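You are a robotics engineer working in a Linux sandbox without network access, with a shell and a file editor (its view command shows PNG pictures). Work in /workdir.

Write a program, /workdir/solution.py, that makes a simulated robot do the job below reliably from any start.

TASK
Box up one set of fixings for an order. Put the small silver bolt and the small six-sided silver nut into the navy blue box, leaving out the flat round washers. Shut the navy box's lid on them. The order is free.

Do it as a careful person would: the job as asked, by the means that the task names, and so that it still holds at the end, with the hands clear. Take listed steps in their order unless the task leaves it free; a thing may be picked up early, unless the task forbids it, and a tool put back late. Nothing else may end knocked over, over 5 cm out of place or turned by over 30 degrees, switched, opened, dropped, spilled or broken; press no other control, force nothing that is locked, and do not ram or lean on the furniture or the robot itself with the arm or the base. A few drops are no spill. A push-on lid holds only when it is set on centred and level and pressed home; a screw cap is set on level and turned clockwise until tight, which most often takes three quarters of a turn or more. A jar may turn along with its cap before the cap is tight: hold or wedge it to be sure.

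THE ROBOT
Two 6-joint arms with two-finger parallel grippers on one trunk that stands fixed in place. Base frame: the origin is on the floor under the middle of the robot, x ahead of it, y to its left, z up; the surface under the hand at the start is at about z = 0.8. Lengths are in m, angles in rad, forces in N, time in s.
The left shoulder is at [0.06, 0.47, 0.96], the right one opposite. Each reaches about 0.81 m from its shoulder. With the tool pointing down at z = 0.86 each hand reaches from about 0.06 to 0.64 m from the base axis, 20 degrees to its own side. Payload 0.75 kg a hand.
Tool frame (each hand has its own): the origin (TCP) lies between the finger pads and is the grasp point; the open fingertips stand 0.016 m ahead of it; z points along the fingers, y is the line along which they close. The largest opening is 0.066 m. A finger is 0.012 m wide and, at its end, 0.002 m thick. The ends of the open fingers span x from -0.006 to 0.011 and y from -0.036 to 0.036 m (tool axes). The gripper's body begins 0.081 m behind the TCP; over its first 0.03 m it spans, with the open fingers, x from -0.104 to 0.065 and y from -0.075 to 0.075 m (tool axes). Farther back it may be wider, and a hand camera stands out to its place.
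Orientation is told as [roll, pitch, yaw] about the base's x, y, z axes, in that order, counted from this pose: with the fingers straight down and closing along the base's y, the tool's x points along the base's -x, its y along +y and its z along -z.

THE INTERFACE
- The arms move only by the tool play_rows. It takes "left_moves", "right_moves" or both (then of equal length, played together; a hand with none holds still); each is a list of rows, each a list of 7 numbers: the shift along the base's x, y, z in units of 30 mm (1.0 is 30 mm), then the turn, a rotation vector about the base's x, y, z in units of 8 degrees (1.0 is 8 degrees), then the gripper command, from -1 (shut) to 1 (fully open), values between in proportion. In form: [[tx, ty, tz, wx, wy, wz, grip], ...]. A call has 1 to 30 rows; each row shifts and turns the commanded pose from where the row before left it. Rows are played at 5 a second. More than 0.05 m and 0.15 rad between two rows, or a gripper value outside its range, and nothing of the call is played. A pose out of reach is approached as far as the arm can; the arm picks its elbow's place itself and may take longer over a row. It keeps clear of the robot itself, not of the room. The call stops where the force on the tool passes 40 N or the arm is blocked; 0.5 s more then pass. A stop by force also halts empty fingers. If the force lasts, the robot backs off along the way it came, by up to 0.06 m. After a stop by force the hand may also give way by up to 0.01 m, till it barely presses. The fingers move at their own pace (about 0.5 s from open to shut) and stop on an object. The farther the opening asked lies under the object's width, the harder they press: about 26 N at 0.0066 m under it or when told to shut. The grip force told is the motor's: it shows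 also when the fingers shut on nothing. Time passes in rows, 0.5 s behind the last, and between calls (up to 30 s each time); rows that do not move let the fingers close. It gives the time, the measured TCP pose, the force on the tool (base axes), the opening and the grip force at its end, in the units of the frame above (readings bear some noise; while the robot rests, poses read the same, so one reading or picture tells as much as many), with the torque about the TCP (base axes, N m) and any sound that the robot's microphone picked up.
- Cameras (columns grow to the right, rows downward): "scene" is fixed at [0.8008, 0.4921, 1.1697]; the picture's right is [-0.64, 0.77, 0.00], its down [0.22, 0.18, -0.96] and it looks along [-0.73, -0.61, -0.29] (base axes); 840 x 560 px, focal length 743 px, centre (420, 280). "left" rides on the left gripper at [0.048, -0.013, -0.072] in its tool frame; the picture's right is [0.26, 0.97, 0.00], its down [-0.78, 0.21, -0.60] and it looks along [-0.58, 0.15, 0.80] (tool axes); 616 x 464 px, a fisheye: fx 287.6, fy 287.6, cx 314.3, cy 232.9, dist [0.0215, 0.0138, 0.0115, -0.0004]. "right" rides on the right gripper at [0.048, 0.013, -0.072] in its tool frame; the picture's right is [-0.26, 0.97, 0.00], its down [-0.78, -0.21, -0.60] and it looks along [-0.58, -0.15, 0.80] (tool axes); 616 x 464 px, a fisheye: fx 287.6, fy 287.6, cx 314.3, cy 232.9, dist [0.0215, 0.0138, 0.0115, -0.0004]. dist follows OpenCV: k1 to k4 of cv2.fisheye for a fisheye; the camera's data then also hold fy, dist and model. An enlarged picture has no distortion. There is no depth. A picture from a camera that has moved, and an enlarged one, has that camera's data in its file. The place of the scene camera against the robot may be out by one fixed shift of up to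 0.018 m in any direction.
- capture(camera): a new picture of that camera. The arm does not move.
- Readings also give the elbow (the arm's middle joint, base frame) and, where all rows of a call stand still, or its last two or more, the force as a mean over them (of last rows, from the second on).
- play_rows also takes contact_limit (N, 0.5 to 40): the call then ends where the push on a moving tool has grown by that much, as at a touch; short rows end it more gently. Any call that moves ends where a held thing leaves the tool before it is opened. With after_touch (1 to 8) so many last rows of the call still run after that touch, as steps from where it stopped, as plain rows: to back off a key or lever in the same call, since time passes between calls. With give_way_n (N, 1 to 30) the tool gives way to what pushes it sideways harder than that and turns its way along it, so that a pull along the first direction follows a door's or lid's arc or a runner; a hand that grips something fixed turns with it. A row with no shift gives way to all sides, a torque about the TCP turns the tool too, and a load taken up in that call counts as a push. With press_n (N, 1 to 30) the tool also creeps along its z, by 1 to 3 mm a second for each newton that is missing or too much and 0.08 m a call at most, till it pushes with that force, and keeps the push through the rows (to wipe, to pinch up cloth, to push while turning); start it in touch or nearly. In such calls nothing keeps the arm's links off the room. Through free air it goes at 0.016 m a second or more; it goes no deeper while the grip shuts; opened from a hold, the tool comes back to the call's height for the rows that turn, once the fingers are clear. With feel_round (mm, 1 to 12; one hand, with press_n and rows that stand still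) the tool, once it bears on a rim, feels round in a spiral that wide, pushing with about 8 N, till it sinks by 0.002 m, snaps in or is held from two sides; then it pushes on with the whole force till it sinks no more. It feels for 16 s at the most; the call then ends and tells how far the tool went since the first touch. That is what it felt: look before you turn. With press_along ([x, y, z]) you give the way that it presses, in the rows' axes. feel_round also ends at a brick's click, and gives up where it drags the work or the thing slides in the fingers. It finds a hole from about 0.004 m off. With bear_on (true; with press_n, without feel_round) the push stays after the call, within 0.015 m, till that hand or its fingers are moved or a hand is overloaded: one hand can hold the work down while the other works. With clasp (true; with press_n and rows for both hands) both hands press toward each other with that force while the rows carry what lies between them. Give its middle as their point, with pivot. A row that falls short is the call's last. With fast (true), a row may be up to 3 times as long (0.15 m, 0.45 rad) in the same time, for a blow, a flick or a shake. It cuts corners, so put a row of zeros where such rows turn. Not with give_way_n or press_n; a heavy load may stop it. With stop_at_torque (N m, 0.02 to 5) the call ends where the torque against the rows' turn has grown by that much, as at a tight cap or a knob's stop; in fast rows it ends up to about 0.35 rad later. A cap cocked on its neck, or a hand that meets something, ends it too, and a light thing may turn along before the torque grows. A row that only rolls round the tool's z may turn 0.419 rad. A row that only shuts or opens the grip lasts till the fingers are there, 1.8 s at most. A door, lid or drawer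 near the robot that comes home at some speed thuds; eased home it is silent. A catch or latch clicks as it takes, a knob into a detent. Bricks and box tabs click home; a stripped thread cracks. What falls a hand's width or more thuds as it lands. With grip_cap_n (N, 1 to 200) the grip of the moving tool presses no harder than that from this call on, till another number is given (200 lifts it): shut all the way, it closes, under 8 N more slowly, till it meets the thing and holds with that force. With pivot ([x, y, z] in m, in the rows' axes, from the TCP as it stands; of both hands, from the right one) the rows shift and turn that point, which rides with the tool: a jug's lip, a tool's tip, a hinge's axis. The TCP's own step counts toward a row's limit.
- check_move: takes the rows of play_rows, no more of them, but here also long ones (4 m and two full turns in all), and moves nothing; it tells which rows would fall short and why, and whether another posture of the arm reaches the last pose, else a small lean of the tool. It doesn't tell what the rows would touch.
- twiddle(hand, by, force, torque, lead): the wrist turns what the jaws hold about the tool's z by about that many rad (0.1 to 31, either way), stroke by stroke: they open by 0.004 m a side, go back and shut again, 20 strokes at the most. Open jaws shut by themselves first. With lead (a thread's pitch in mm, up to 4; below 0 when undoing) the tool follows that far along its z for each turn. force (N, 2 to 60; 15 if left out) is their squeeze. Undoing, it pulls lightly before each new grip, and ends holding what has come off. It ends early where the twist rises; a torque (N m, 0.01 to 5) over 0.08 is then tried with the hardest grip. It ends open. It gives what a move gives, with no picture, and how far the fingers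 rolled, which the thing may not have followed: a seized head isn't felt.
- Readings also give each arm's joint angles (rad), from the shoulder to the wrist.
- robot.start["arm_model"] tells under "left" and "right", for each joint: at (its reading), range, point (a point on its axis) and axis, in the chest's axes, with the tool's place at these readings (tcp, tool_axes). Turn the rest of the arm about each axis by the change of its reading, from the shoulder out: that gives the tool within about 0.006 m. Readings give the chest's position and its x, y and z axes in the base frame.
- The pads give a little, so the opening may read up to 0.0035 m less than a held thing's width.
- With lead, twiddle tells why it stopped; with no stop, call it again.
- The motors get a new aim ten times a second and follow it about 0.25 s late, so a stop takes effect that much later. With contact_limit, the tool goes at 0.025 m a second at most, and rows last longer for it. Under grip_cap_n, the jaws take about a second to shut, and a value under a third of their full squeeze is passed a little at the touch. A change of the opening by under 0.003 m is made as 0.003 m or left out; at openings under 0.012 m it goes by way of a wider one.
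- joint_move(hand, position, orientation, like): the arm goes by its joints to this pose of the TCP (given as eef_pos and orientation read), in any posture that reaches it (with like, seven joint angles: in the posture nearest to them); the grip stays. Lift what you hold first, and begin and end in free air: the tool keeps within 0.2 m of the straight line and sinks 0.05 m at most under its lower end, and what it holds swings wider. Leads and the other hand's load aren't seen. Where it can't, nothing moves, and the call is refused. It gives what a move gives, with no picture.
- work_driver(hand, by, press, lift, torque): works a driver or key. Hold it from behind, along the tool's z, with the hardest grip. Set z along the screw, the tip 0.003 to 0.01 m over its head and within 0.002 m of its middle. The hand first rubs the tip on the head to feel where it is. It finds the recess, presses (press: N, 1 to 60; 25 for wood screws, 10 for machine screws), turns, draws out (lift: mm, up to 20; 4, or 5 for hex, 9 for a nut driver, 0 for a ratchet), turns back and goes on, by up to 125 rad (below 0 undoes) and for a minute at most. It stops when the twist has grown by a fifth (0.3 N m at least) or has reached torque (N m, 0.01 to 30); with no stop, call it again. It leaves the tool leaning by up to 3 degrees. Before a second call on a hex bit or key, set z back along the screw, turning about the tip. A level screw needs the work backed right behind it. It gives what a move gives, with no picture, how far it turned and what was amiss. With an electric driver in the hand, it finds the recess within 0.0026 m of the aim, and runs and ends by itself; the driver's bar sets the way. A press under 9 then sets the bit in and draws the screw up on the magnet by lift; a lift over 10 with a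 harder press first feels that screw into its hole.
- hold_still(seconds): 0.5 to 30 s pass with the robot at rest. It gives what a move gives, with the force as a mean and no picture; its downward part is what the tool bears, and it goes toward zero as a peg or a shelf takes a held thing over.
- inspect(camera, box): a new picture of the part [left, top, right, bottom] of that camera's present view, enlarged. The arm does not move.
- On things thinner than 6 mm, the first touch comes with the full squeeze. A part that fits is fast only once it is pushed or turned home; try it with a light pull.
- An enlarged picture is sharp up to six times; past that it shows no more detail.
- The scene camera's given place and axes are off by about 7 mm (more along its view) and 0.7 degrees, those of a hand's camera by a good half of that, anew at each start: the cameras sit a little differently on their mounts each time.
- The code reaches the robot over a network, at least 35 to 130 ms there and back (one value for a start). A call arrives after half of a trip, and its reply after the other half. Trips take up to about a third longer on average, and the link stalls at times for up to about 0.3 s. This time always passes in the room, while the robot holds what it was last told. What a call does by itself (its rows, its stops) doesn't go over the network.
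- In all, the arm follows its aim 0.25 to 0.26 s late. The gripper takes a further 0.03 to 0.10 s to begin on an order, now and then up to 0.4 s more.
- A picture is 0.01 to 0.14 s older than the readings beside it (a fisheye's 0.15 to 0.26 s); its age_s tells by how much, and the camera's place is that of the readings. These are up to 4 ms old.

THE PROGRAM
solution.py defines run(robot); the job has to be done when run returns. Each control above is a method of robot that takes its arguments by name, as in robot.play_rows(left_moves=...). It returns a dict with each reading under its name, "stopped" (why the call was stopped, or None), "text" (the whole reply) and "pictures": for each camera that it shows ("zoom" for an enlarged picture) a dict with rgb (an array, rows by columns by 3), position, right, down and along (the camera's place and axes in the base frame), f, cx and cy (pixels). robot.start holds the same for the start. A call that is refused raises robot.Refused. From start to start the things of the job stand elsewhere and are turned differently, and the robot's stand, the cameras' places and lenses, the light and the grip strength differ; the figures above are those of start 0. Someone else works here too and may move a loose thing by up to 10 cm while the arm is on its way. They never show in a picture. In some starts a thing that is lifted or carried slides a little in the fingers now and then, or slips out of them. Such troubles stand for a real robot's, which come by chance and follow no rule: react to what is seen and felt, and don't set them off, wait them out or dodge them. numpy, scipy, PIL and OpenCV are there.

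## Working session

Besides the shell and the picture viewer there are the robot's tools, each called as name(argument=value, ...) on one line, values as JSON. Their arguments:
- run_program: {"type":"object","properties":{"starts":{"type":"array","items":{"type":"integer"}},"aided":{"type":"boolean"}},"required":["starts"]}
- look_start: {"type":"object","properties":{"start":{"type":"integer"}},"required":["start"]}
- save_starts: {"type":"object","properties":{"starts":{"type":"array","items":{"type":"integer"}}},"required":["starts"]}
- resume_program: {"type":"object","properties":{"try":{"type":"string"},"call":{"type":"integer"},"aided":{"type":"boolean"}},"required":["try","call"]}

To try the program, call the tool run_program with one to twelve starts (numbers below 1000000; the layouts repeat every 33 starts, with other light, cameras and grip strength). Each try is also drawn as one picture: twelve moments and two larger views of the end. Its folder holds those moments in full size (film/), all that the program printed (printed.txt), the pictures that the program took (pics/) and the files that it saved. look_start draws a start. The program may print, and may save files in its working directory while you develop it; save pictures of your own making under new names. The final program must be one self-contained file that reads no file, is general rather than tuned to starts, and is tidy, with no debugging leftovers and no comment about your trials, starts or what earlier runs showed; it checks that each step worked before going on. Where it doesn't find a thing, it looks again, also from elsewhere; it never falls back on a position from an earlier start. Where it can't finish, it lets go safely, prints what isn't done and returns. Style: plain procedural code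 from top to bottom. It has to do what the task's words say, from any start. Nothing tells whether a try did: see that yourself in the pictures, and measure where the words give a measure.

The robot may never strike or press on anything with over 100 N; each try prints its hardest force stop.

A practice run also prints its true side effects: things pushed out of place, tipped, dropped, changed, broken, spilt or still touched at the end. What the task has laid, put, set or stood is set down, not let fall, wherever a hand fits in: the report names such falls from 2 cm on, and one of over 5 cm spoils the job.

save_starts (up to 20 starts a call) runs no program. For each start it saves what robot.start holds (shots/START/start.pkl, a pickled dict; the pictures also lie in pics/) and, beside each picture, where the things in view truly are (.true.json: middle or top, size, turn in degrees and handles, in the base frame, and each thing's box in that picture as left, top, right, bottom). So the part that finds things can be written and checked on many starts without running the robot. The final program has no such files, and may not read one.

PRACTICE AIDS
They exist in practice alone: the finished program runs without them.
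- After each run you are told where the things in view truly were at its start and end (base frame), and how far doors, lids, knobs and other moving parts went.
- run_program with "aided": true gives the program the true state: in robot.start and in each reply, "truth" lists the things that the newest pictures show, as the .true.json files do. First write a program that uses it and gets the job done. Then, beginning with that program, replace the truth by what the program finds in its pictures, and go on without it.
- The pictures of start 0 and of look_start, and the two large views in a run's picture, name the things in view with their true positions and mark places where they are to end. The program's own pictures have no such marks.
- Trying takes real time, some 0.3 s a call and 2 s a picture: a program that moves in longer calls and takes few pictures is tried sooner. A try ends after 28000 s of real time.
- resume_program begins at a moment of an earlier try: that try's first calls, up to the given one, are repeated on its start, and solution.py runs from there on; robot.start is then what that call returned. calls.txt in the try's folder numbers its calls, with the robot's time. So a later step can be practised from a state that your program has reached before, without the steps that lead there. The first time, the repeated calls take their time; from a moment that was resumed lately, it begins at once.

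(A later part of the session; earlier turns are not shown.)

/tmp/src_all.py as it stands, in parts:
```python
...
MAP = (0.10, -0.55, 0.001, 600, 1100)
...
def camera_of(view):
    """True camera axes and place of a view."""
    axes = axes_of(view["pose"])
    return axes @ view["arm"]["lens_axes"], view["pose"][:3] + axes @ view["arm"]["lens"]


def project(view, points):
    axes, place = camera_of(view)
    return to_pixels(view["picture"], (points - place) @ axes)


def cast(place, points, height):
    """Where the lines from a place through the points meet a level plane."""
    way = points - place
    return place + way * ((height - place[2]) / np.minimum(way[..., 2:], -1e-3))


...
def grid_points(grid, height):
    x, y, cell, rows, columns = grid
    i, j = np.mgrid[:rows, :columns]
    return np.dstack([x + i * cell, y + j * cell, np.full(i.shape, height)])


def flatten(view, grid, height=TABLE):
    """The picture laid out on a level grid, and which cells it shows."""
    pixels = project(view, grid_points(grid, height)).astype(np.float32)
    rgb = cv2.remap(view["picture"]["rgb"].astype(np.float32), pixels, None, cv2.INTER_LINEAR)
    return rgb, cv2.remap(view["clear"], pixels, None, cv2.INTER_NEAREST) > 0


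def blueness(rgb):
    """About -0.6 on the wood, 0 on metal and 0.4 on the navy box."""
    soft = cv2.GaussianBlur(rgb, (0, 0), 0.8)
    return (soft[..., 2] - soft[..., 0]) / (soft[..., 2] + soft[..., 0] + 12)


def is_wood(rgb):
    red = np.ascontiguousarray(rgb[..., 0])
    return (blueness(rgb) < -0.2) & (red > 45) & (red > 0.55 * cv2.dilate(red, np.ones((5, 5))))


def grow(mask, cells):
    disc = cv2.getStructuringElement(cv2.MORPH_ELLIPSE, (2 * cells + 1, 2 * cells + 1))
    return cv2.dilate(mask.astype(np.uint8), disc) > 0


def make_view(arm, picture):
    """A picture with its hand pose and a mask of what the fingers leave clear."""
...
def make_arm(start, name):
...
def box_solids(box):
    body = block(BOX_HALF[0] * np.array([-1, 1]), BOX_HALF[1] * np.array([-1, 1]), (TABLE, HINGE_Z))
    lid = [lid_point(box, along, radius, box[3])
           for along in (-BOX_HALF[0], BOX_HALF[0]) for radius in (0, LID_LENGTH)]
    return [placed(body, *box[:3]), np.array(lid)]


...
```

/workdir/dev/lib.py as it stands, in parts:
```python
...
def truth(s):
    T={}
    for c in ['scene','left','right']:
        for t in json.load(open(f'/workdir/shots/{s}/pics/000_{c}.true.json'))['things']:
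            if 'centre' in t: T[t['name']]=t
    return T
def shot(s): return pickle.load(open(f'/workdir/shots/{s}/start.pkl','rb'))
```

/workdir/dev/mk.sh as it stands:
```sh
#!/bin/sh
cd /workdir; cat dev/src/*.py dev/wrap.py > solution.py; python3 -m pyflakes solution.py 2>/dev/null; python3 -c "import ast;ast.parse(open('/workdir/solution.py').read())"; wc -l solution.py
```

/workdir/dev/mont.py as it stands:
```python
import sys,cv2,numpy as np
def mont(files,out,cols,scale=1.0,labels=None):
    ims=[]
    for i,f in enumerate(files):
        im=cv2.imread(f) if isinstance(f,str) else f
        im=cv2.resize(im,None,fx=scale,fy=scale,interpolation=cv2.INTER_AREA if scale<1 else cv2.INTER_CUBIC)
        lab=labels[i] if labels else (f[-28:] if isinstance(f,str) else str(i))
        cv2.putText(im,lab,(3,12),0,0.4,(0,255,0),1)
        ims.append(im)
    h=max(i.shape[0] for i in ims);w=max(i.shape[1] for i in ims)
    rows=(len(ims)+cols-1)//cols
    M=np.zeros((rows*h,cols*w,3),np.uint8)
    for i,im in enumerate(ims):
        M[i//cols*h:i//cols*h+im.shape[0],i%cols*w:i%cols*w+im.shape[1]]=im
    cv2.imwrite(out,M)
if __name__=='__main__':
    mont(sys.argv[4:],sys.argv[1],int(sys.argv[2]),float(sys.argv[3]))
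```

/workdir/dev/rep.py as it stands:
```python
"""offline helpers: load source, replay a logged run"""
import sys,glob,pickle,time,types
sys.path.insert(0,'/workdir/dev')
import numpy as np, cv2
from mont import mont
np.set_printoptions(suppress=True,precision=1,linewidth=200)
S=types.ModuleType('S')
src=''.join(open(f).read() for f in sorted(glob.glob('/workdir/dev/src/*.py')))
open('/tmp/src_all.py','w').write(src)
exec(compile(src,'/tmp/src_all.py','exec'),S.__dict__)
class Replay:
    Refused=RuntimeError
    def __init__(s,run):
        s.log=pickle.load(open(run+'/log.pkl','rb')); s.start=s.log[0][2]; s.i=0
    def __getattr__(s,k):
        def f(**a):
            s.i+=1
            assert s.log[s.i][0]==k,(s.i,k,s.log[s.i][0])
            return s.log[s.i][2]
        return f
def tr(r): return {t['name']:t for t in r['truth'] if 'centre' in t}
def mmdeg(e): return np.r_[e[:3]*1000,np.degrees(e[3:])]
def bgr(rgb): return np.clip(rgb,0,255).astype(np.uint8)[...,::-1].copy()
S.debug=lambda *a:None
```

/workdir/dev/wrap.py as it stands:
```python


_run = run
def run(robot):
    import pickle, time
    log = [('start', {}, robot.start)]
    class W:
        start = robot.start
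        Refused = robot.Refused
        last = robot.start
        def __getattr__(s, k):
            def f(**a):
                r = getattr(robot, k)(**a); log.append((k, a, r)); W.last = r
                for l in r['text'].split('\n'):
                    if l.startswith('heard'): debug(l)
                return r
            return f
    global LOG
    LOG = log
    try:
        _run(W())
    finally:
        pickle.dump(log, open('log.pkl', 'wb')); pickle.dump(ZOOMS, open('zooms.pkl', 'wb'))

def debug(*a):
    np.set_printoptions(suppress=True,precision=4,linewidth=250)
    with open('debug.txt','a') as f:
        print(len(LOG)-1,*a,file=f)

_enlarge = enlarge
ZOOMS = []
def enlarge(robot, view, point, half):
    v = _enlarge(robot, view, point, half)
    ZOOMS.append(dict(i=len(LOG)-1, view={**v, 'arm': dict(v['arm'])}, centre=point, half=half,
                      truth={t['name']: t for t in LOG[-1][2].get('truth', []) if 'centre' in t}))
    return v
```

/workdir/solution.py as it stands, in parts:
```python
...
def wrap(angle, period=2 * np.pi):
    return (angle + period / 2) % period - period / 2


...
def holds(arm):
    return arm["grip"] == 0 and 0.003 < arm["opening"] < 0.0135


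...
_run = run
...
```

run_program(starts=[49,67,73], aided=true)

```text
start 49: the program ran to its end; ended at 419 s after 254 calls; force stops 0; side effects: none; picture: runs/017_start49/film.png
truly, at the start (base frame, m): bolt middle [0.4, 0.14, 0.804], turned -90.0 degrees; navy box top [0.318, -0.114, 0.803], turned -79.0 degrees; nut middle [0.387, 0.056, 0.802], turned -160.0 degrees; navy box lid middle [0.379, -0.102, 0.882], turned to 110.0 degrees (shut 0.0, open 150.0); navy box middle [0.318, -0.114, 0.818], turned -79.0 degrees; cardboard offcut middle [0.525, -0.3, 0.801], turned -80.0 degrees
truly, at the end (base frame, m): bolt middle [0.311, -0.14, 0.809], turned 99.0 degrees; navy box top [0.315, -0.115, 0.803], turned -79.0 degrees; nut middle [0.31, -0.089, 0.806], turned -112.0 degrees; navy box lid middle [0.313, -0.116, 0.837], turned to -0.0 degrees (shut 0.0, open 150.0); parcel scale tare button middle [0.519, -0.475, 0.819], slid to -0.0 (shut 0.0, open 0.002); cardboard offcut middle [0.525, -0.3, 0.801], turned -80.0 degrees; navy box middle [0.315, -0.115, 0.818], turned -79.0 degrees; parcel scale middle [0.605, -0.42, 0.809], turned -90.0 degrees; packing slip middle [0.535, -0.595, 0.8], turned -87.0 degrees; cardboard offcut middle [0.585, -0.302, 0.801], turned 15.0 degrees; box front wall middle [0.619, 0.334, 0.829], turned to 90.0 degrees (shut 90.0, open 0.0); box inner wall middle [0.626, 0.333, 0.83], turned to 180.0 degrees (shut 180.0, open 0.0); washer middle [0.593, 0.297, 0.801], turned -90.0 degrees; box long tuck flap B middle [0.62, 0.267, 0.83], turned to 90.0 degrees (shut 90.0, open 0.0); marker pen middle [0.615, -0.595, 0.809], turned -82.0 degrees
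truly, parts that move: navy box lid turns from 0 (shut) to 150 (open) degrees: 110 at the start, -0 to 110 on the way, -0 at the end; parcel scale tare button slides from 0 (shut) to 2 (open) mm: -0 at the start, -0 to -0 on the way, -0 at the end; box side wall B turns from 90 (shut) to 0 (open) degrees: 88 at the start, 88 to 88 on the way, 88 at the end; box long tuck flap B turns from 90 (shut) to 0 (open) degrees: 90 at the start, 90 to 90 on the way, 90 at the end; box front wall turns from 90 (shut) to 0 (open) degrees: 90 at the start, 90 to 90 on the way, 90 at the end; box inner wall turns from 180 (shut) to 0 (open) degrees: 180 at the start, 180 to 180 on the way, 180 at the end; second blank lid flap A turns from 90 (shut) to 0 (open) degrees: 0 at the start, 0 to 0 on the way, 0 at the end; top blank lid flap A turns from 90 (shut) to 0 (open) degrees: 3 at the start, 3 to 3 on the way, 3 at the end
The bolt and the nut are in the navy box, and its lid is shut.

start 67: the program ran to its end; ended at 487 s after 310 calls; force stops 0; side effects: none; picture: runs/017_start67/film.png
truly, at the start (base frame, m): bolt middle [0.4, 0.09, 0.804], turned -90.0 degrees; navy box top [0.359, -0.094, 0.803], turned 47.0 degrees; nut middle [0.473, 0.068, 0.802], turned -48.0 degrees; navy box lid middle [0.313, -0.052, 0.882], turned to 110.0 degrees (shut 0.0, open 150.0); navy box middle [0.359, -0.094, 0.818], turned 47.0 degrees; washer middle [0.593, 0.247, 0.801], turned -90.0 degrees; box front wall middle [0.619, 0.284, 0.829], turned to 90.0 degrees (shut 90.0, open 0.0); box side wall B middle [0.663, 0.168, 0.826], turned to 88.0 degrees (shut 90.0, open 0.0); box inner wall middle [0.626, 0.284, 0.83], turned to 180.0 degrees (shut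 180.0, open 0.0); second blank lid flap A middle [0.547, 0.489, 0.963], turned to 0.0 degrees (shut 90.0, open 0.0); third blank lid flap A middle [0.549, 0.488, 0.959], turned to 0.0 degrees (shut 90.0, open 0.0); black felt pad middle [0.671, 0.281, 0.812], its own corners [[0.637, 0.376, 0.812], [0.628, 0.191, 0.812], [0.705, 0.187, 0.812], [0.714, 0.372, 0.812]], 100% lying open; top blank lid flap A middle [0.549, 0.493, 0.967], turned to 3.0 degrees (shut 90.0, open 0.0); open mailer box middle [0.668, 0.281, 0.801], turned 87.0 degrees; small zip bag middle [0.655, -0.087, 0.806], its own corners [[0.625, -0.133, 0.806], [0.685, -0.133, 0.806], [0.685, -0.043, 0.804], [0.626, -0.043, 0.805]], 100% lying open; small zip bag middle [0.655, -0.093, 0.808], its own corners [[0.623, -0.138, 0.808], [0.683, -0.141, 0.808], [0.687, -0.051, 0.807], [0.627, -0.048, 0.807]], 100% lying open
truly, at the end (base frame, m): bolt middle [0.37, -0.086, 0.809], turned -93.0 degrees; navy box top [0.359, -0.094, 0.803], turned 47.0 degrees; nut middle [0.343, -0.117, 0.806], turned -7.0 degrees; navy box lid middle [0.361, -0.095, 0.837], turned to -0.0 degrees (shut 0.0, open 150.0); second blank lid flap A middle [0.547, 0.489, 0.963], turned to 0.0 degrees (shut 90.0, open 0.0); top blank lid flap A middle [0.549, 0.493, 0.967], turned to 3.0 degrees (shut 90.0, open 0.0); third blank lid flap A middle [0.549, 0.488, 0.959], turned to 0.0 degrees (shut 90.0, open 0.0); second blank lid tab middle [0.484, 0.617, 0.963], turned to -0.0 degrees (shut 90.0, open 0.0); third blank lid tab middle [0.484, 0.616, 0.96], turned to -0.0 degrees (shut 90.0, open 0.0); top blank lid tab middle [0.485, 0.621, 0.967], turned to 2.0 degrees (shut 90.0, open 0.0); top blank lid middle [0.543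, 0.623, 0.966], turned to -0.2 degrees (shut 90.0, open 0.0); parcel scale tare button middle [0.519, -0.525, 0.819], slid to -0.0 (shut 0.0, open 0.002); cardboard offcut middle [0.525, -0.35, 0.801], turned -80.0 degrees; cardboard offcut middle [0.586, -0.352, 0.801], turned 15.0 degrees; parcel scale middle [0.605, -0.47, 0.809], turned -90.0 degrees; navy box middle [0.359, -0.094, 0.818], turned 47.0 degrees
truly, parts that move: navy box lid turns from 0 (shut) to 150 (open) degrees: 110 at the start, -0 to 110 on the way, -0 at the end; box front wall turns from 90 (shut) to 0 (open) degrees: 90 at the start, 90 to 90 on the way, 90 at the end; box side wall B turns from 90 (shut) to 0 (open) degrees: 88 at the start, 88 to 88 on the way, 88 at the end; box inner wall turns from 180 (shut) to 0 (open) degrees: 180 at the start, 180 to 180 on the way, 180 at the end; second blank lid flap A turns from 90 (shut) to 0 (open) degrees: 0 at the start, 0 to 0 on the way, 0 at the end; third blank lid flap A turns from 90 (shut) to 0 (open) degrees: 0 at the start, 0 to 0 on the way, 0 at the end; top blank lid flap A turns from 90 (shut) to 0 (open) degrees: 3 at the start, 3 to 3 on the way, 3 at the end; box lid flap B turns from 90 (shut) to 0 (open) degrees: 47 at the start, 47 to 47 on the way, 47 at the end
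The bolt and the nut are in the navy box, and its lid is shut.

start 73: the program ran to its end; ended at 409 s after 260 calls; force stops 0; side effects: none; picture: runs/017_start73/film.png
truly, at the start (base frame, m): bolt middle [0.4, 0.09, 0.804], turned -90.0 degrees; navy box top [0.29, -0.101, 0.803], turned 47.0 degrees; nut middle [0.305, 0.044, 0.802], turned 70.0 degrees; navy box lid middle [0.244, -0.059, 0.882], turned to 110.0 degrees (shut 0.0, open 150.0); navy box middle [0.29, -0.101, 0.818], turned 47.0 degrees; box long tuck flap B middle [0.62, 0.217, 0.83], turned to 90.0 degrees (shut 90.0, open 0.0); washer middle [0.593, 0.247, 0.801], turned -90.0 degrees; box side wall B middle [0.663, 0.168, 0.826], turned to 88.0 degrees (shut 90.0, open 0.0); cardboard offcut middle [0.525, -0.35, 0.801], turned -80.0 degrees; box front wall middle [0.619, 0.284, 0.829], turned to 90.0 degrees (shut 90.0, open 0.0); box inner wall middle [0.626, 0.284, 0.83], turned to 180.0 degrees (shut 180.0, open 0.0); small zip bag middle [0.655, -0.087, 0.806], its own corners [[0.625, -0.133, 0.806], [0.685, -0.133, 0.806], [0.685, -0.043, 0.804], [0.626, -0.043, 0.805]], 100% lying open; small zip bag middle [0.642, -0.106, 0.802], its own corners [[0.612, -0.153, 0.802], [0.672, -0.153, 0.802], [0.672, -0.063, 0.803], [0.612, -0.063, 0.803]], 100% lying open; small zip bag middle [0.655, -0.093, 0.808], its own corners [[0.623, -0.138, 0.808], [0.683, -0.141, 0.808], [0.687, -0.051, 0.807], [0.627, -0.048, 0.807]], 100% lying open; small zip bag middle [0.655, -0.1, 0.811], its own corners [[0.626, -0.147, 0.812], [0.686, -0.145, 0.813], [0.684, -0.055, 0.809], [0.624, -0.057, 0.809]], 100% lying open; small zip bag middle [0.642, -0.113, 0.804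], its own corners [[0.616, -0.162, 0.803], [0.676, -0.157, 0.803], [0.668, -0.067, 0.804], [0.609, -0.072, 0.804]], 100% lying open
truly, at the end (base frame, m): bolt middle [0.268, -0.119, 0.809], turned 13.0 degrees; navy box top [0.288, -0.103, 0.803], turned 47.0 degrees; nut middle [0.307, -0.088, 0.806], turned 155.0 degrees; navy box lid middle [0.29, -0.104, 0.837], turned to -0.0 degrees (shut 0.0, open 150.0); parcel scale tare button middle [0.519, -0.525, 0.819], slid to -0.0 (shut 0.0, open 0.002); cardboard offcut middle [0.525, -0.35, 0.801], turned -80.0 degrees; cardboard offcut middle [0.586, -0.352, 0.801], turned 15.0 degrees; navy box middle [0.288, -0.103, 0.818], turned 47.0 degrees; parcel scale middle [0.605, -0.47, 0.809], turned -90.0 degrees; packing slip middle [0.535, -0.645, 0.8], turned -87.0 degrees; box front wall middle [0.619, 0.284, 0.829], turned to 90.0 degrees (shut 90.0, open 0.0); box inner wall middle [0.626, 0.284, 0.83], turned to 180.0 degrees (shut 180.0, open 0.0); washer middle [0.593, 0.247, 0.801], turned -90.0 degrees; box long tuck flap B middle [0.62, 0.217, 0.83], turned to 90.0 degrees (shut 90.0, open 0.0)
truly, parts that move: navy box lid turns from 0 (shut) to 150 (open) degrees: 110 at the start, -0 to 110 on the way, -0 at the end; box long tuck flap B turns from 90 (shut) to 0 (open) degrees: 90 at the start, 90 to 90 on the way, 90 at the end; box side wall B turns from 90 (shut) to 0 (open) degrees: 88 at the start, 88 to 88 on the way, 88 at the end; box front wall turns from 90 (shut) to 0 (open) degrees: 90 at the start, 90 to 90 on the way, 90 at the end; box inner wall turns from 180 (shut) to 0 (open) degrees: 180 at the start, 180 to 180 on the way, 180 at the end; parcel scale tare button slides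 from 0 (shut) to 2 (open) mm: -0 at the start, -0 to -0 on the way, -0 at the end; box lid flap B turns from 90 (shut) to 0 (open) degrees: 47 at the start, 47 to 47 on the way, 47 at the end; second blank lid flap A turns from 90 (shut) to 0 (open) degrees: 0 at the start, 0 to 0 on the way, 0 at the end
The bolt and the nut are in the navy box, and its lid is shut.
```

```bash
cd /workdir; python3 dev/summ.py 017 t | cut -c1-1500; for r in 49 67 73; do grep -A4 "INJ box" runs/017_start$r/debug.txt | grep "box check" | cut -c1-90; done
```

```text
017_start49 16:box0.94/1.90 [n6:.95] | 20:L c0.1  [n6:.93] [n6:.91] down(-1,-1,0.8) o9 <41 INJ box> drop c7.7 44:BOXCHK(14.0,0.26) 59:box0.91/1.90 drop c0.7 s(-1,3,2) s(-2,3,10) s(-6,5,4) s(-5,8,4) s(-5,9,4) s(-6,5,2) s(-3,7,1) set(-1,1,-0) [n6:.93] [b1:.89] | 95:L c0.0  [b1:.84] [b1:.62] down(0,-0,1.0) o4 <117 INJ box> drop c0.6 s(-4,4,5) 122:BOXCHK(12.8,0.69) 137:box0.93/1.91 drop c1.4 s(-3,4,0) s(-4,6,10) s(-4,10,4) s(-5,11,3) s(-2,12,4) s(-3,8,4) s(1,8,3) s(-5,5,0) set(-0,1,-4) [b1:.79 n6:.93] <185 INJ lid> 201:box0.89/1.07 <206 INJ lid> 222:box0.93/0.37 lid(1,1,-0 F19) 253:box0.93/0.00
     0:olt[400,140,804] 0:nut[387,56,802] 0:box[318,-114,818] 44:nut[374,68,858] 49:nut[218,-26,994] 52:nut[298,10,984] 56:nut[289,412,1046] 64:nut[291,331,1025] 66:nut[292,240,982] 68:nut[297,159,950] 70:nut[301,76,918] 72:nut[304,-11,885] 74:nut[311,-83,856] 89:nut[313,-86,806] 89:box[317,-112,818] 120:olt[387,153,863] 122:olt[360,118,863] 127:olt[199,-23,996] 130:olt[305,8,997] 134:olt[289,413,1047] 143:olt[290,342,1032] 145:olt[292,261,997] 147:olt[295,177,967] 149:olt[301,93,939] 151:olt[302,6,910] 153:olt[311,-68,881] 155:olt[308,-136,855] 179:olt[313,-138,808] 243:box[315,-115,818]
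017_start67 16:box0.85/1.90 [b1:.88] | 20:L c0.2 relay [b1:.81] [b1:.71] down(1,-1,0.4) o4 <45 INJ box> drop c0.1 48:BOXCHK(60.6,0.73) 63:box0.85/1.90 drop c0.4 s(-2,-0,1) s(-2,1,10) 70:BOXCHK(8.6,0.90) 83:box0.89/1.91 drop c0.4 s(-1,0,1) s(-1,2,8) 90:BOXCHK(8.6,0.91) s(-2,3,7) s(-4,8,5) s(-1,8,5) s(-0,6,4) set(1,1,0) [b1:.87] | 111:R c0.1  [b1:.88] [b1:.9] down(0,0,0.8) o4 <139 INJ box> drop c0.3 142:BOXCHK(24.1,0.18) 158:box0.87/1.90 drop c0.3 s(-1,0,0) s(-2,-1,-14) s(-2,-1,18) s(-1,-1,25) set(0,-1,0) [b1:.91] [n6:.94] | 187:R c1.9  [n6:.79] [n6:.68] down(-1,-1,0.7) o9 drop c0.2 s(-6,-4,2) s(-4,-3,4) s(-3,-3,12) s(1,-3,19) s(-1,-4,32) set(0,-0,0) [n6:.85 b1:.92] <241 INJ lid> 257:box0.90/1.12 <262 INJ lid> 278:box0.90/0.45 <289 heard: thud> lid(1,1,-0 F16) 309:box0.92/0.00
     0:olt[400,90,804] 0:nut[473,68,802] 0:box[359,-94,818] 48:olt[390,100,860] 53:olt[244,-12,992] 56:olt[320,21,992] 60:olt[292,409,1048] 68:olt[279,341,1020] 70:olt[265,266,974] 73:olt[258,-21,994] 76:olt[329,53,980] 80:olt[292,410,1048] 88:olt[280,342,1018] 90:olt[267,266,974] 92:olt[254,202,932] 94:olt[245,133,895] 96:olt[235,71,860] 110:olt[235,68,805] 142:olt[226,52,875] 148:olt[277,-415,1047] 155:olt[194,-90,997] 158:olt[398,-90,994] 162:olt[386,-87,935] 166:olt[378,-81,916] 168:olt[374,-78,885] 181:olt[369,-87,808] 212:nut[470,63,864] 214:nut[448,32,889] 216:nut[403,-32,897] 218:nut[360,-94,904] 220:nut[340,-119,887] 235:nut[342,-117,806]
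017_start73 16:box0.91/1.90 19:BOXCHK(6.1,0.73) [n6:.95] | 20:L c0.9  [n6:.95] [n6:.95] down(1,-1,1.2) o8 <45 INJ box> drop c10.3 s(-4,5,2) 50:BOXCHK(79.3,0.74) 65:box0.89/1.91 drop c2.4 68:BOXCHK(6.0,-0.01) s(-1,2,1) 70:BOXCHK(9.9,0.72) s(-5,3,7) s(-4,3,6) s(-2,4,6) s(-3,9,5) s(-5,5,3) s(-3,3,2) set(1,0,-1) [n6:.92] [b1:.9] | 101:R c2.5  [b1:.81] <119 settle short [ 0.536 -0.354 -1.286 ] [-0.169 0.000 0.149]> [] down(0,1,1.4) o4 <138 INJ box> drop c0.1 s(-2,-6,1) s(-3,-2,2) 146:BOXCHK(6.9,-0.10) s(-1,-3,7) 148:BOXCHK(26.8,0.94) 164:box0.91/1.91 drop c0.1 s(-2,0,-2) s(-2,-6,-10) s(-3,-7,6) set(-1,-1,-1) [b1:.92 n6:.92] <192 INJ lid> 208:box0.91/1.14 <213 INJ lid> 229:box0.91/0.48 lid(-1,0,0 F20) 259:box0.94/0.01
     0:olt[400,90,804] 0:nut[305,44,802] 0:box[290,-101,818] 48:nut[293,54,864] 50:nut[311,8,885] 55:nut[193,-37,995] 58:nut[276,4,978] 62:nut[287,411,1047] 70:nut[293,329,1023] 72:nut[306,237,985] 74:nut[319,146,951] 76:nut[329,69,917] 78:nut[320,-14,885] 80:nut[307,-84,857] 95:nut[308,-86,806] 142:olt[401,91,873] 144:olt[385,73,918] 146:olt[343,19,922] 148:olt[302,-37,928] 154:olt[291,-409,1040] 161:olt[198,-87,987] 164:olt[333,-85,988] 168:olt[300,-105,912] 171:olt[268,-122,861] 186:olt[270,-116,809] 249:box[288,-103,818]
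44 box check [ 0. 14.] [0. 0.] 14.0 0.26470961245923996
120 box check [0. 0.] [0. 0.] 0.0 0.0
122 box check [8.5 9. ] [-6.4458  0.    ] 12.8 0.6936016759252503
48 box check [10.5 52. ] [30.9397  0.    ] 60.6 0.732258505622744
142 box check [ 17.  -12.5] [-9.4538  0.    ] 24.1 0.17692486460991527
48 box check [0. 0.] [0. 0.] 0.0 0.0
50 box check [-15.  78.] [0.4297 0.    ] 79.3 0.745512933749248
142 box check [0. 0.] [0. 0.] 0.0 0.0
144 box check [0. 0.] [0. 0.] 0.0 0.0
```

```bash
cd /workdir/dev; cp ../solution.py /tmp/sol017.py; cat > t_sub.py <<'E'
from rep import *
run=sys.argv[1]
M=types.ModuleType('M'); exec(compile(open('/tmp/sol017.py').read(),'/tmp/sol017.py','exec'),M.__dict__)
M.debug=lambda *a:None; M.enlarge=M._enlarge
R=Replay('/workdir/runs/'+run); fb=M.fit_box
def fit_box(views,grain,guess=None):
    res=fb(views,grain,guess)
    if guess is None and len(views)==4 and res[0][3]>1.7:
        T=tr(R.log[R.i][2]); t=np.array([*T['navy box']['centre'][:2],np.radians(T['navy box']['yaw']),1.92])
        f=lambda b:'(%.0f,%.0f,%.1f,%.0f f%.2f)'%(*(b[0]-t)[:2]*1000,np.degrees(M.wrap(b[0][2]-t[2])),np.degrees(b[0][3]-t[3]),b[1])
        print(run,R.i,'all',f(res),*[('LOADED' if M.holds(v[0]['arm']) else 'free')+f(fb(v,grain)) for v in (views[:2],views[2:])],flush=True)
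    return res
M.fit_box=fit_box
M._run(R)
E
(python3 t_sub.py 017_start49; python3 t_sub.py 017_start73) & python3 t_sub.py 017_start67; wait
```

```text
017_start67 63 all (3,2,0.9,-1 f0.85) LOADED(19,1,7.3,2 f0.51) free(-7,12,0.1,-10 f0.78)
017_start49 59 all (4,-1,0.3,-1 f0.91) LOADED(6,-3,1.9,3 f0.86) free(4,-0,-0.0,-1 f0.92)
017_start67 83 all (3,0,0.4,-1 f0.89) LOADED(23,-1,13.8,1 f0.46) free(3,1,0.1,-1 f0.90)
017_start49 137 all (5,-1,0.7,-1 f0.93) LOADED(4,-2,-0.1,2 f0.85) free(4,-0,0.1,-1 f0.94)
017_start67 158 all (3,2,0.5,-1 f0.87) free(4,3,0.3,-1 f0.80) LOADED(-22,29,1.0,-26 f0.78)
The bolt and the nut are in the navy box, and its lid is shut.
The bolt and the nut are in the navy box, and its lid is shut.
017_start73 65 all (2,1,-0.6,-1 f0.89) LOADED(2,-1,-0.3,1 f0.78) free(1,3,1.0,-1 f0.95)
017_start73 164 all (1,1,0.1,-1 f0.91) free(-0,-0,0.3,-1 f0.82) LOADED(1,1,0.0,-1 f0.95)
The bolt and the nut are in the navy box, and its lid is shut.
```

save_starts(starts=[99,100,101,102,103,104,105,106,107,108,109,110,111,112,113,114,115,116,117,118])

```text
shots/99: start.pkl, pics/000_scene.true.json, pics/000_right.true.json, pics/000_left.true.json
shots/100: start.pkl, pics/000_scene.true.json, pics/000_right.true.json, pics/000_left.true.json
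shots/101: start.pkl, pics/000_scene.true.json, pics/000_right.true.json, pics/000_left.true.json
shots/102: start.pkl, pics/000_scene.true.json, pics/000_right.true.json, pics/000_left.true.json
shots/103: start.pkl, pics/000_scene.true.json, pics/000_right.true.json, pics/000_left.true.json
shots/104: start.pkl, pics/000_scene.true.json, pics/000_right.true.json, pics/000_left.true.json
shots/105: start.pkl, pics/000_scene.true.json, pics/000_right.true.json, pics/000_left.true.json
shots/106: start.pkl, pics/000_scene.true.json, pics/000_right.true.json, pics/000_left.true.json
shots/107: start.pkl, pics/000_scene.true.json, pics/000_right.true.json, pics/000_left.true.json
shots/108: start.pkl, pics/000_scene.true.json, pics/000_right.true.json, pics/000_left.true.json
shots/109: start.pkl, pics/000_scene.true.json, pics/000_right.true.json, pics/000_left.true.json
shots/110: start.pkl, pics/000_scene.true.json, pics/000_right.true.json, pics/000_left.true.json
shots/111: start.pkl, pics/000_scene.true.json, pics/000_right.true.json, pics/000_left.true.json
shots/112: start.pkl, pics/000_scene.true.json, pics/000_right.true.json, pics/000_left.true.json
shots/113: start.pkl, pics/000_scene.true.json, pics/000_right.true.json, pics/000_left.true.json
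shots/114: start.pkl, pics/000_scene.true.json, pics/000_right.true.json, pics/000_left.true.json
shots/115: start.pkl, pics/000_scene.true.json, pics/000_right.true.json, pics/000_left.true.json
shots/116: start.pkl, pics/000_scene.true.json, pics/000_right.true.json, pics/000_left.true.json
shots/117: start.pkl, pics/000_scene.true.json, pics/000_right.true.json, pics/000_left.true.json
shots/118: start.pkl, pics/000_scene.true.json, pics/000_right.true.json, pics/000_left.true.json
```

```bash
cd /workdir/dev; cat t_seg.py; cat col.py; du -sh ../shots ../runs; df -h /workdir | tail -1
```

```text
import sys; sys.path.insert(0,'/workdir/dev')
from rep import *
mode=sys.argv[1]; tiles=[]; stats={}
for f in sorted(sum((glob.glob(f'/workdir/runs/{r}/zooms.pkl') for r in sys.argv[2:]),[])):
    Z=pickle.load(open(f,'rb'))[:16]
    for z in Z:
        if (z['half']>0.05)!=(mode=='box'): continue
        v,c=z['view'],z['centre']; grid=S.grid_round(c,z['half']+0.004,0.0002)
        rgb,sh=S.flatten(v,grid,c[2]+0.003); rgb[~sh]*=[1,0.5,1]
        hit=set()
        def tile(mid,blob,p,lab):
            im=bgr(rgb*(1.6 if mode=='box' else 1))
            if p:
                cv2.drawContours(im,cv2.findContours(blob.astype(np.uint8),0,1)[0],-1,(0,0,255),1)
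                for so in p['solids']:
                    q=(S.cast(S.camera_of(v)[1],S.placed(so,0,0,p['yaw'])+p['at'],c[2]+0.003)[:,:2]-grid[:2])/grid[2]
                    cv2.polylines(im,[cv2.convexHull(q[:,::-1].astype(np.int32))],True,(0,255,0),1)
            m=(mid-grid[:2])/grid[2]; t=cv2.getRectSubPix(im,(150,150),(float(m[1]),float(m[0])))
            cv2.putText(t,f"{f.split('start')[1].split('/')[0]}:{z['i']} {lab}",(2,12),0,0.4,(255,255,255),1); return t
        for blob,mid in S.metal_blobs(v,grid,c[2]+0.003):
            p=S.fit_part(v,grid,blob,mid,c[2],S.part_shapes())
            tk=[k for k in('bolt','nut','washer') if k in z['truth'] and np.linalg.norm(z['truth'][k]['centre'][:2]-mid)<0.014]
            hit|=set(tk); ok=p['kind'] in tk
            stats.setdefault((tk[0] if tk else 'none',p['kind'],p['period']),[]).append(round(float(p['fit']),2))
            tiles.append((p['fit'] if ok else -p['fit'],tile(mid,blob,p,f"{p['kind'][0]}{p['period']} {p['fit']:.2f}")))
        for k in('bolt','nut'):
            if k in z['truth'] and k not in hit and abs(z['truth'][k]['centre'][:2]-c[:2]).max()<z['half']*0.7:
                stats.setdefault((k,'MISS'),[]).append(z['i']); tiles.append((-1,tile(np.array(z['truth'][k]['centre'][:2]),None,None,'MISS')))
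for k in stats: print(k,len(stats[k]),sorted(stats[k])[:12],np.median(stats[k]))
ims=[t for _,t in sorted(tiles,key=lambda t:t[0])][:24]
while len(ims)%8: ims.append(ims[0]*0)
cv2.imwrite(f'/tmp/seg_{mode}.png',np.vstack([np.hstack(ims[i:i+8]) for i in range(0,len(ims),8)]))
import sys; sys.path.insert(0,'dev')
from lib import *
from mont import mont
ims=[];labs=[]
for s in range(0,20):
    d=shot(s); h='right' if s%3 else 'left'
    im=cv2.GaussianBlur(d['pictures'][h]['rgb'].astype(np.float32),(0,0),0.8)
    r,g,b=im[...,0],im[...,1],im[...,2]
    c=(b-r)/(b+r+12)
    ims.append(cv2.applyColorMap(np.clip((c+1)*127.5,0,255).astype(np.uint8),cv2.COLORMAP_JET)); labs.append(f'{s} {h}')
    H,e=np.histogram(c,np.arange(-1,0.85,0.1)); print(s,h,' '.join('%3d'%(x/300) for x in H))
print('       ',' '.join('%3d'%round(x*10) for x in e))
mont(ims,'/tmp/a.png',5,0.6,labs)
for s in range(20):
    T=truth(s);b=T['navy box'];a=np.radians(b['yaw']);M=np.array([[np.cos(a),np.sin(a)],[-np.sin(a),np.cos(a)]])
    print(s,[np.round(M@(np.array(T[n]['centre'])-b['centre'])[:2],3).tolist() for n in('nut','bolt')],end='; ')
358M	../shots
4.1G	../runs
/dev/vda        252G  5.9G   76G   8% /
```

save_starts(starts=[132,133,134,135,136,137,138,139,140,141,142,143,144,145,146,147,148,149,150,151])

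```text
shots/132: start.pkl, pics/000_scene.true.json, pics/000_right.true.json, pics/000_left.true.json
shots/133: start.pkl, pics/000_scene.true.json, pics/000_right.true.json, pics/000_left.true.json
shots/134: start.pkl, pics/000_scene.true.json, pics/000_right.true.json, pics/000_left.true.json
shots/135: start.pkl, pics/000_scene.true.json, pics/000_right.true.json, pics/000_left.true.json
shots/136: start.pkl, pics/000_scene.true.json, pics/000_right.true.json, pics/000_left.true.json
shots/137: start.pkl, pics/000_scene.true.json, pics/000_right.true.json, pics/000_left.true.json
shots/138: start.pkl, pics/000_scene.true.json, pics/000_right.true.json, pics/000_left.true.json
shots/139: start.pkl, pics/000_scene.true.json, pics/000_right.true.json, pics/000_left.true.json
shots/140: start.pkl, pics/000_scene.true.json, pics/000_right.true.json, pics/000_left.true.json
shots/141: start.pkl, pics/000_scene.true.json, pics/000_right.true.json, pics/000_left.true.json
shots/142: start.pkl, pics/000_scene.true.json, pics/000_right.true.json, pics/000_left.true.json
shots/143: start.pkl, pics/000_scene.true.json, pics/000_right.true.json, pics/000_left.true.json
shots/144: start.pkl, pics/000_scene.true.json, pics/000_right.true.json, pics/000_left.true.json
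shots/145: start.pkl, pics/000_scene.true.json, pics/000_right.true.json, pics/000_left.true.json
shots/146: start.pkl, pics/000_scene.true.json, pics/000_right.true.json, pics/000_left.true.json
shots/147: start.pkl, pics/000_scene.true.json, pics/000_right.true.json, pics/000_left.true.json
shots/148: start.pkl, pics/000_scene.true.json, pics/000_right.true.json, pics/000_left.true.json
shots/149: start.pkl, pics/000_scene.true.json, pics/000_right.true.json, pics/000_left.true.json
shots/150: start.pkl, pics/000_scene.true.json, pics/000_right.true.json, pics/000_left.true.json
shots/151: start.pkl, pics/000_scene.true.json, pics/000_right.true.json, pics/000_left.true.json
```

save_starts(starts=[165,166,167,168,169,170,171,172,173,174,175,176,177,178,179,180,181,182,183,184])

```text
shots/165: start.pkl, pics/000_scene.true.json, pics/000_right.true.json, pics/000_left.true.json
shots/166: start.pkl, pics/000_scene.true.json, pics/000_right.true.json, pics/000_left.true.json
shots/167: start.pkl, pics/000_scene.true.json, pics/000_right.true.json, pics/000_left.true.json
shots/168: start.pkl, pics/000_scene.true.json, pics/000_right.true.json, pics/000_left.true.json
shots/169: start.pkl, pics/000_scene.true.json, pics/000_right.true.json, pics/000_left.true.json
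shots/170: start.pkl, pics/000_scene.true.json, pics/000_right.true.json, pics/000_left.true.json
shots/171: start.pkl, pics/000_scene.true.json, pics/000_right.true.json, pics/000_left.true.json
shots/172: start.pkl, pics/000_scene.true.json, pics/000_right.true.json, pics/000_left.true.json
shots/173: start.pkl, pics/000_scene.true.json, pics/000_right.true.json, pics/000_left.true.json
shots/174: start.pkl, pics/000_scene.true.json, pics/000_right.true.json, pics/000_left.true.json
shots/175: start.pkl, pics/000_scene.true.json, pics/000_right.true.json, pics/000_left.true.json
shots/176: start.pkl, pics/000_scene.true.json, pics/000_right.true.json, pics/000_left.true.json
shots/177: start.pkl, pics/000_scene.true.json, pics/000_right.true.json, pics/000_left.true.json
shots/178: start.pkl, pics/000_scene.true.json, pics/000_right.true.json, pics/000_left.true.json
shots/179: start.pkl, pics/000_scene.true.json, pics/000_right.true.json, pics/000_left.true.json
shots/180: start.pkl, pics/000_scene.true.json, pics/000_right.true.json, pics/000_left.true.json
shots/181: start.pkl, pics/000_scene.true.json, pics/000_right.true.json, pics/000_left.true.json
shots/182: start.pkl, pics/000_scene.true.json, pics/000_right.true.json, pics/000_left.true.json
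shots/183: start.pkl, pics/000_scene.true.json, pics/000_right.true.json, pics/000_left.true.json
shots/184: start.pkl, pics/000_scene.true.json, pics/000_right.true.json, pics/000_left.true.json
```

```bash
cd /workdir/dev; cat > t_light.py <<'E'
from rep import *
from lib import truth,shot
import os
rows=[]
for s in sorted(int(x) for x in os.listdir('/workdir/shots')):
    st=shot(s); T=truth(s%33); box=np.array([*T['navy box']['centre'][:2],np.radians(T['navy box']['yaw']),1.92])
    for n in S.SIDE:
        arm=S.make_arm(st,n); v=S.make_view(arm,st['pictures'][n]); rgb,sh=S.flatten(v,S.MAP)
        g=S.grid_points(S.MAP,.8); pl=S.camera_of(v)[1]; m=np.zeros(sh.shape,np.uint8)
        for so in S.box_solids(box):
            c=((S.cast(pl,so,.8)[:,:2]-S.MAP[:2])/S.MAP[2])[:,::-1].astype(np.int32); cv2.fillConvexPoly(m,cv2.convexHull(c),1)
        x0=T['bolt']['centre'][0]; near=np.linalg.norm(g[...,:2]-pl[:2],axis=-1)<0.28
        wood=sh&near&(g[...,0]>x0-.17)&(g[...,0]<x0+.06)&~S.grow(m,25); nav=sh&~S.grow(m==0,18)
        bl=S.blueness(rgb); navy=(bl>0.3)&(rgb[...,1]>1.45*rgb[...,0])&(rgb[...,0]<70)
        im=st['pictures'][n]['rgb'].astype(np.float32); px=S.project(v,g[wood]).astype(int)
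        hp=(im[...,1]-cv2.GaussianBlur(im[...,1],(0,0),1))[px[:,1].clip(0,463),px[:,0].clip(0,615)]
        edge=np.percentile(np.hypot(cv2.Sobel(im[...,0],-1,1,0),cv2.Sobel(im[...,0],-1,0,1)),99.7)/np.median(rgb[wood][:,0])
        ok=nav.sum()>1500
        rows.append([s,n=='left',*np.median(rgb[wood],0),np.median(bl[wood]),S.is_wood(rgb)[wood].mean(),*(np.median(rgb[nav],0) if ok else [np.nan]*3),np.median(bl[nav]) if ok else np.nan,navy[nav].mean() if ok else np.nan,np.median(abs(hp)),edge,arm['told'][2]])
R=np.array(rows); np.save('/tmp/light.npy',R)
for j,name in enumerate('woodR woodG woodB woodblue iswood navR navG navB navblue isnavy noise sharp z'.split(),2):
    o=[i for i in np.argsort(R[:,j]) if not np.isnan(R[i,j])]; f=lambda I:' '.join('%d%s:%.3g'%(R[i,0],'rl'[int(R[i,1])],R[i,j]) for i in I)
    print(name,f(o[:5]),'| med %.3g |'%np.nanmedian(R[:,j]),f(o[-5:]))
E
python3 t_light.py
```

```text
woodR 6l:157 183r:157 147r:159 51l:162 17r:165 | med 212 | 102l:254 74l:254 178l:254 5l:254 83r:255
woodG 183r:96.7 147r:103 175r:107 114r:108 17r:110 | med 145 | 74l:191 102l:191 143l:196 5l:197 83r:216
woodB 147r:20.5 183r:23 175r:23.5 145r:25.6 16r:25.8 | med 43 | 70l:67.7 83r:69 3l:71.4 45l:76.6 143l:78.9
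woodblue 147r:-0.716 16r:-0.713 145r:-0.71 175r:-0.705 115r:-0.69 | med -0.623 | 177l:-0.506 45l:-0.504 143l:-0.502 43l:-0.498 70l:-0.497
iswood 73r:0.923 99r:0.923 66r:0.935 183r:0.945 76r:0.954 | med 0.995 | 115r:1 81r:1 70r:1 144r:1 133r:1
navR 17r:6.65 49r:7.61 148r:9.35 16r:10.9 85l:11.4 | med 19.9 | 178l:38.1 5l:39.2 116l:40.2 83l:40.4 145l:48
navG 17r:13.3 49r:21.5 149r:23.1 17l:23.2 16r:24 | med 36.8 | 3l:52.8 102l:53.7 5l:53.8 143l:54.5 135r:59.5
navB 17r:24.8 17l:32.2 149r:36.6 49r:36.9 16r:39.3 | med 58.7 | 3l:83.5 143l:84.3 81l:86.4 105r:86.4 135r:103
navblue 145l:-0.0658 83l:0.146 144l:0.191 178l:0.201 116l:0.205 | med 0.416 | 52l:0.557 138r:0.558 148r:0.559 85l:0.571 81l:0.578
isnavy 145l:0.0705 12r:0.24 178l:0.247 43r:0.283 178r:0.292 | med 0.818 | 70l:0.991 35r:0.992 7l:0.993 40l:0.997 6l:0.998
noise 147r:0.643 70r:0.679 35r:0.702 145r:0.705 175r:0.726 | med 1.33 | 167l:1.98 110l:2.02 41l:2.04 137l:2.07 135r:2.2
sharp 43l:1.84 176l:1.91 132l:1.99 3l:2 184l:2 | med 2.66 | 177r:3.46 112l:3.47 7r:3.49 108l:3.55 49r:3.77
z 9l:1.01 42l:1.01 75l:1.01 101l:1.01 81l:1.01 | med 1.05 | 179r:1.13 180r:1.14 81r:1.14 9r:1.14 48r:1.15
```

```bash
cd /workdir/dev; sh mk.sh
```

```text
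1259 solution.py
```

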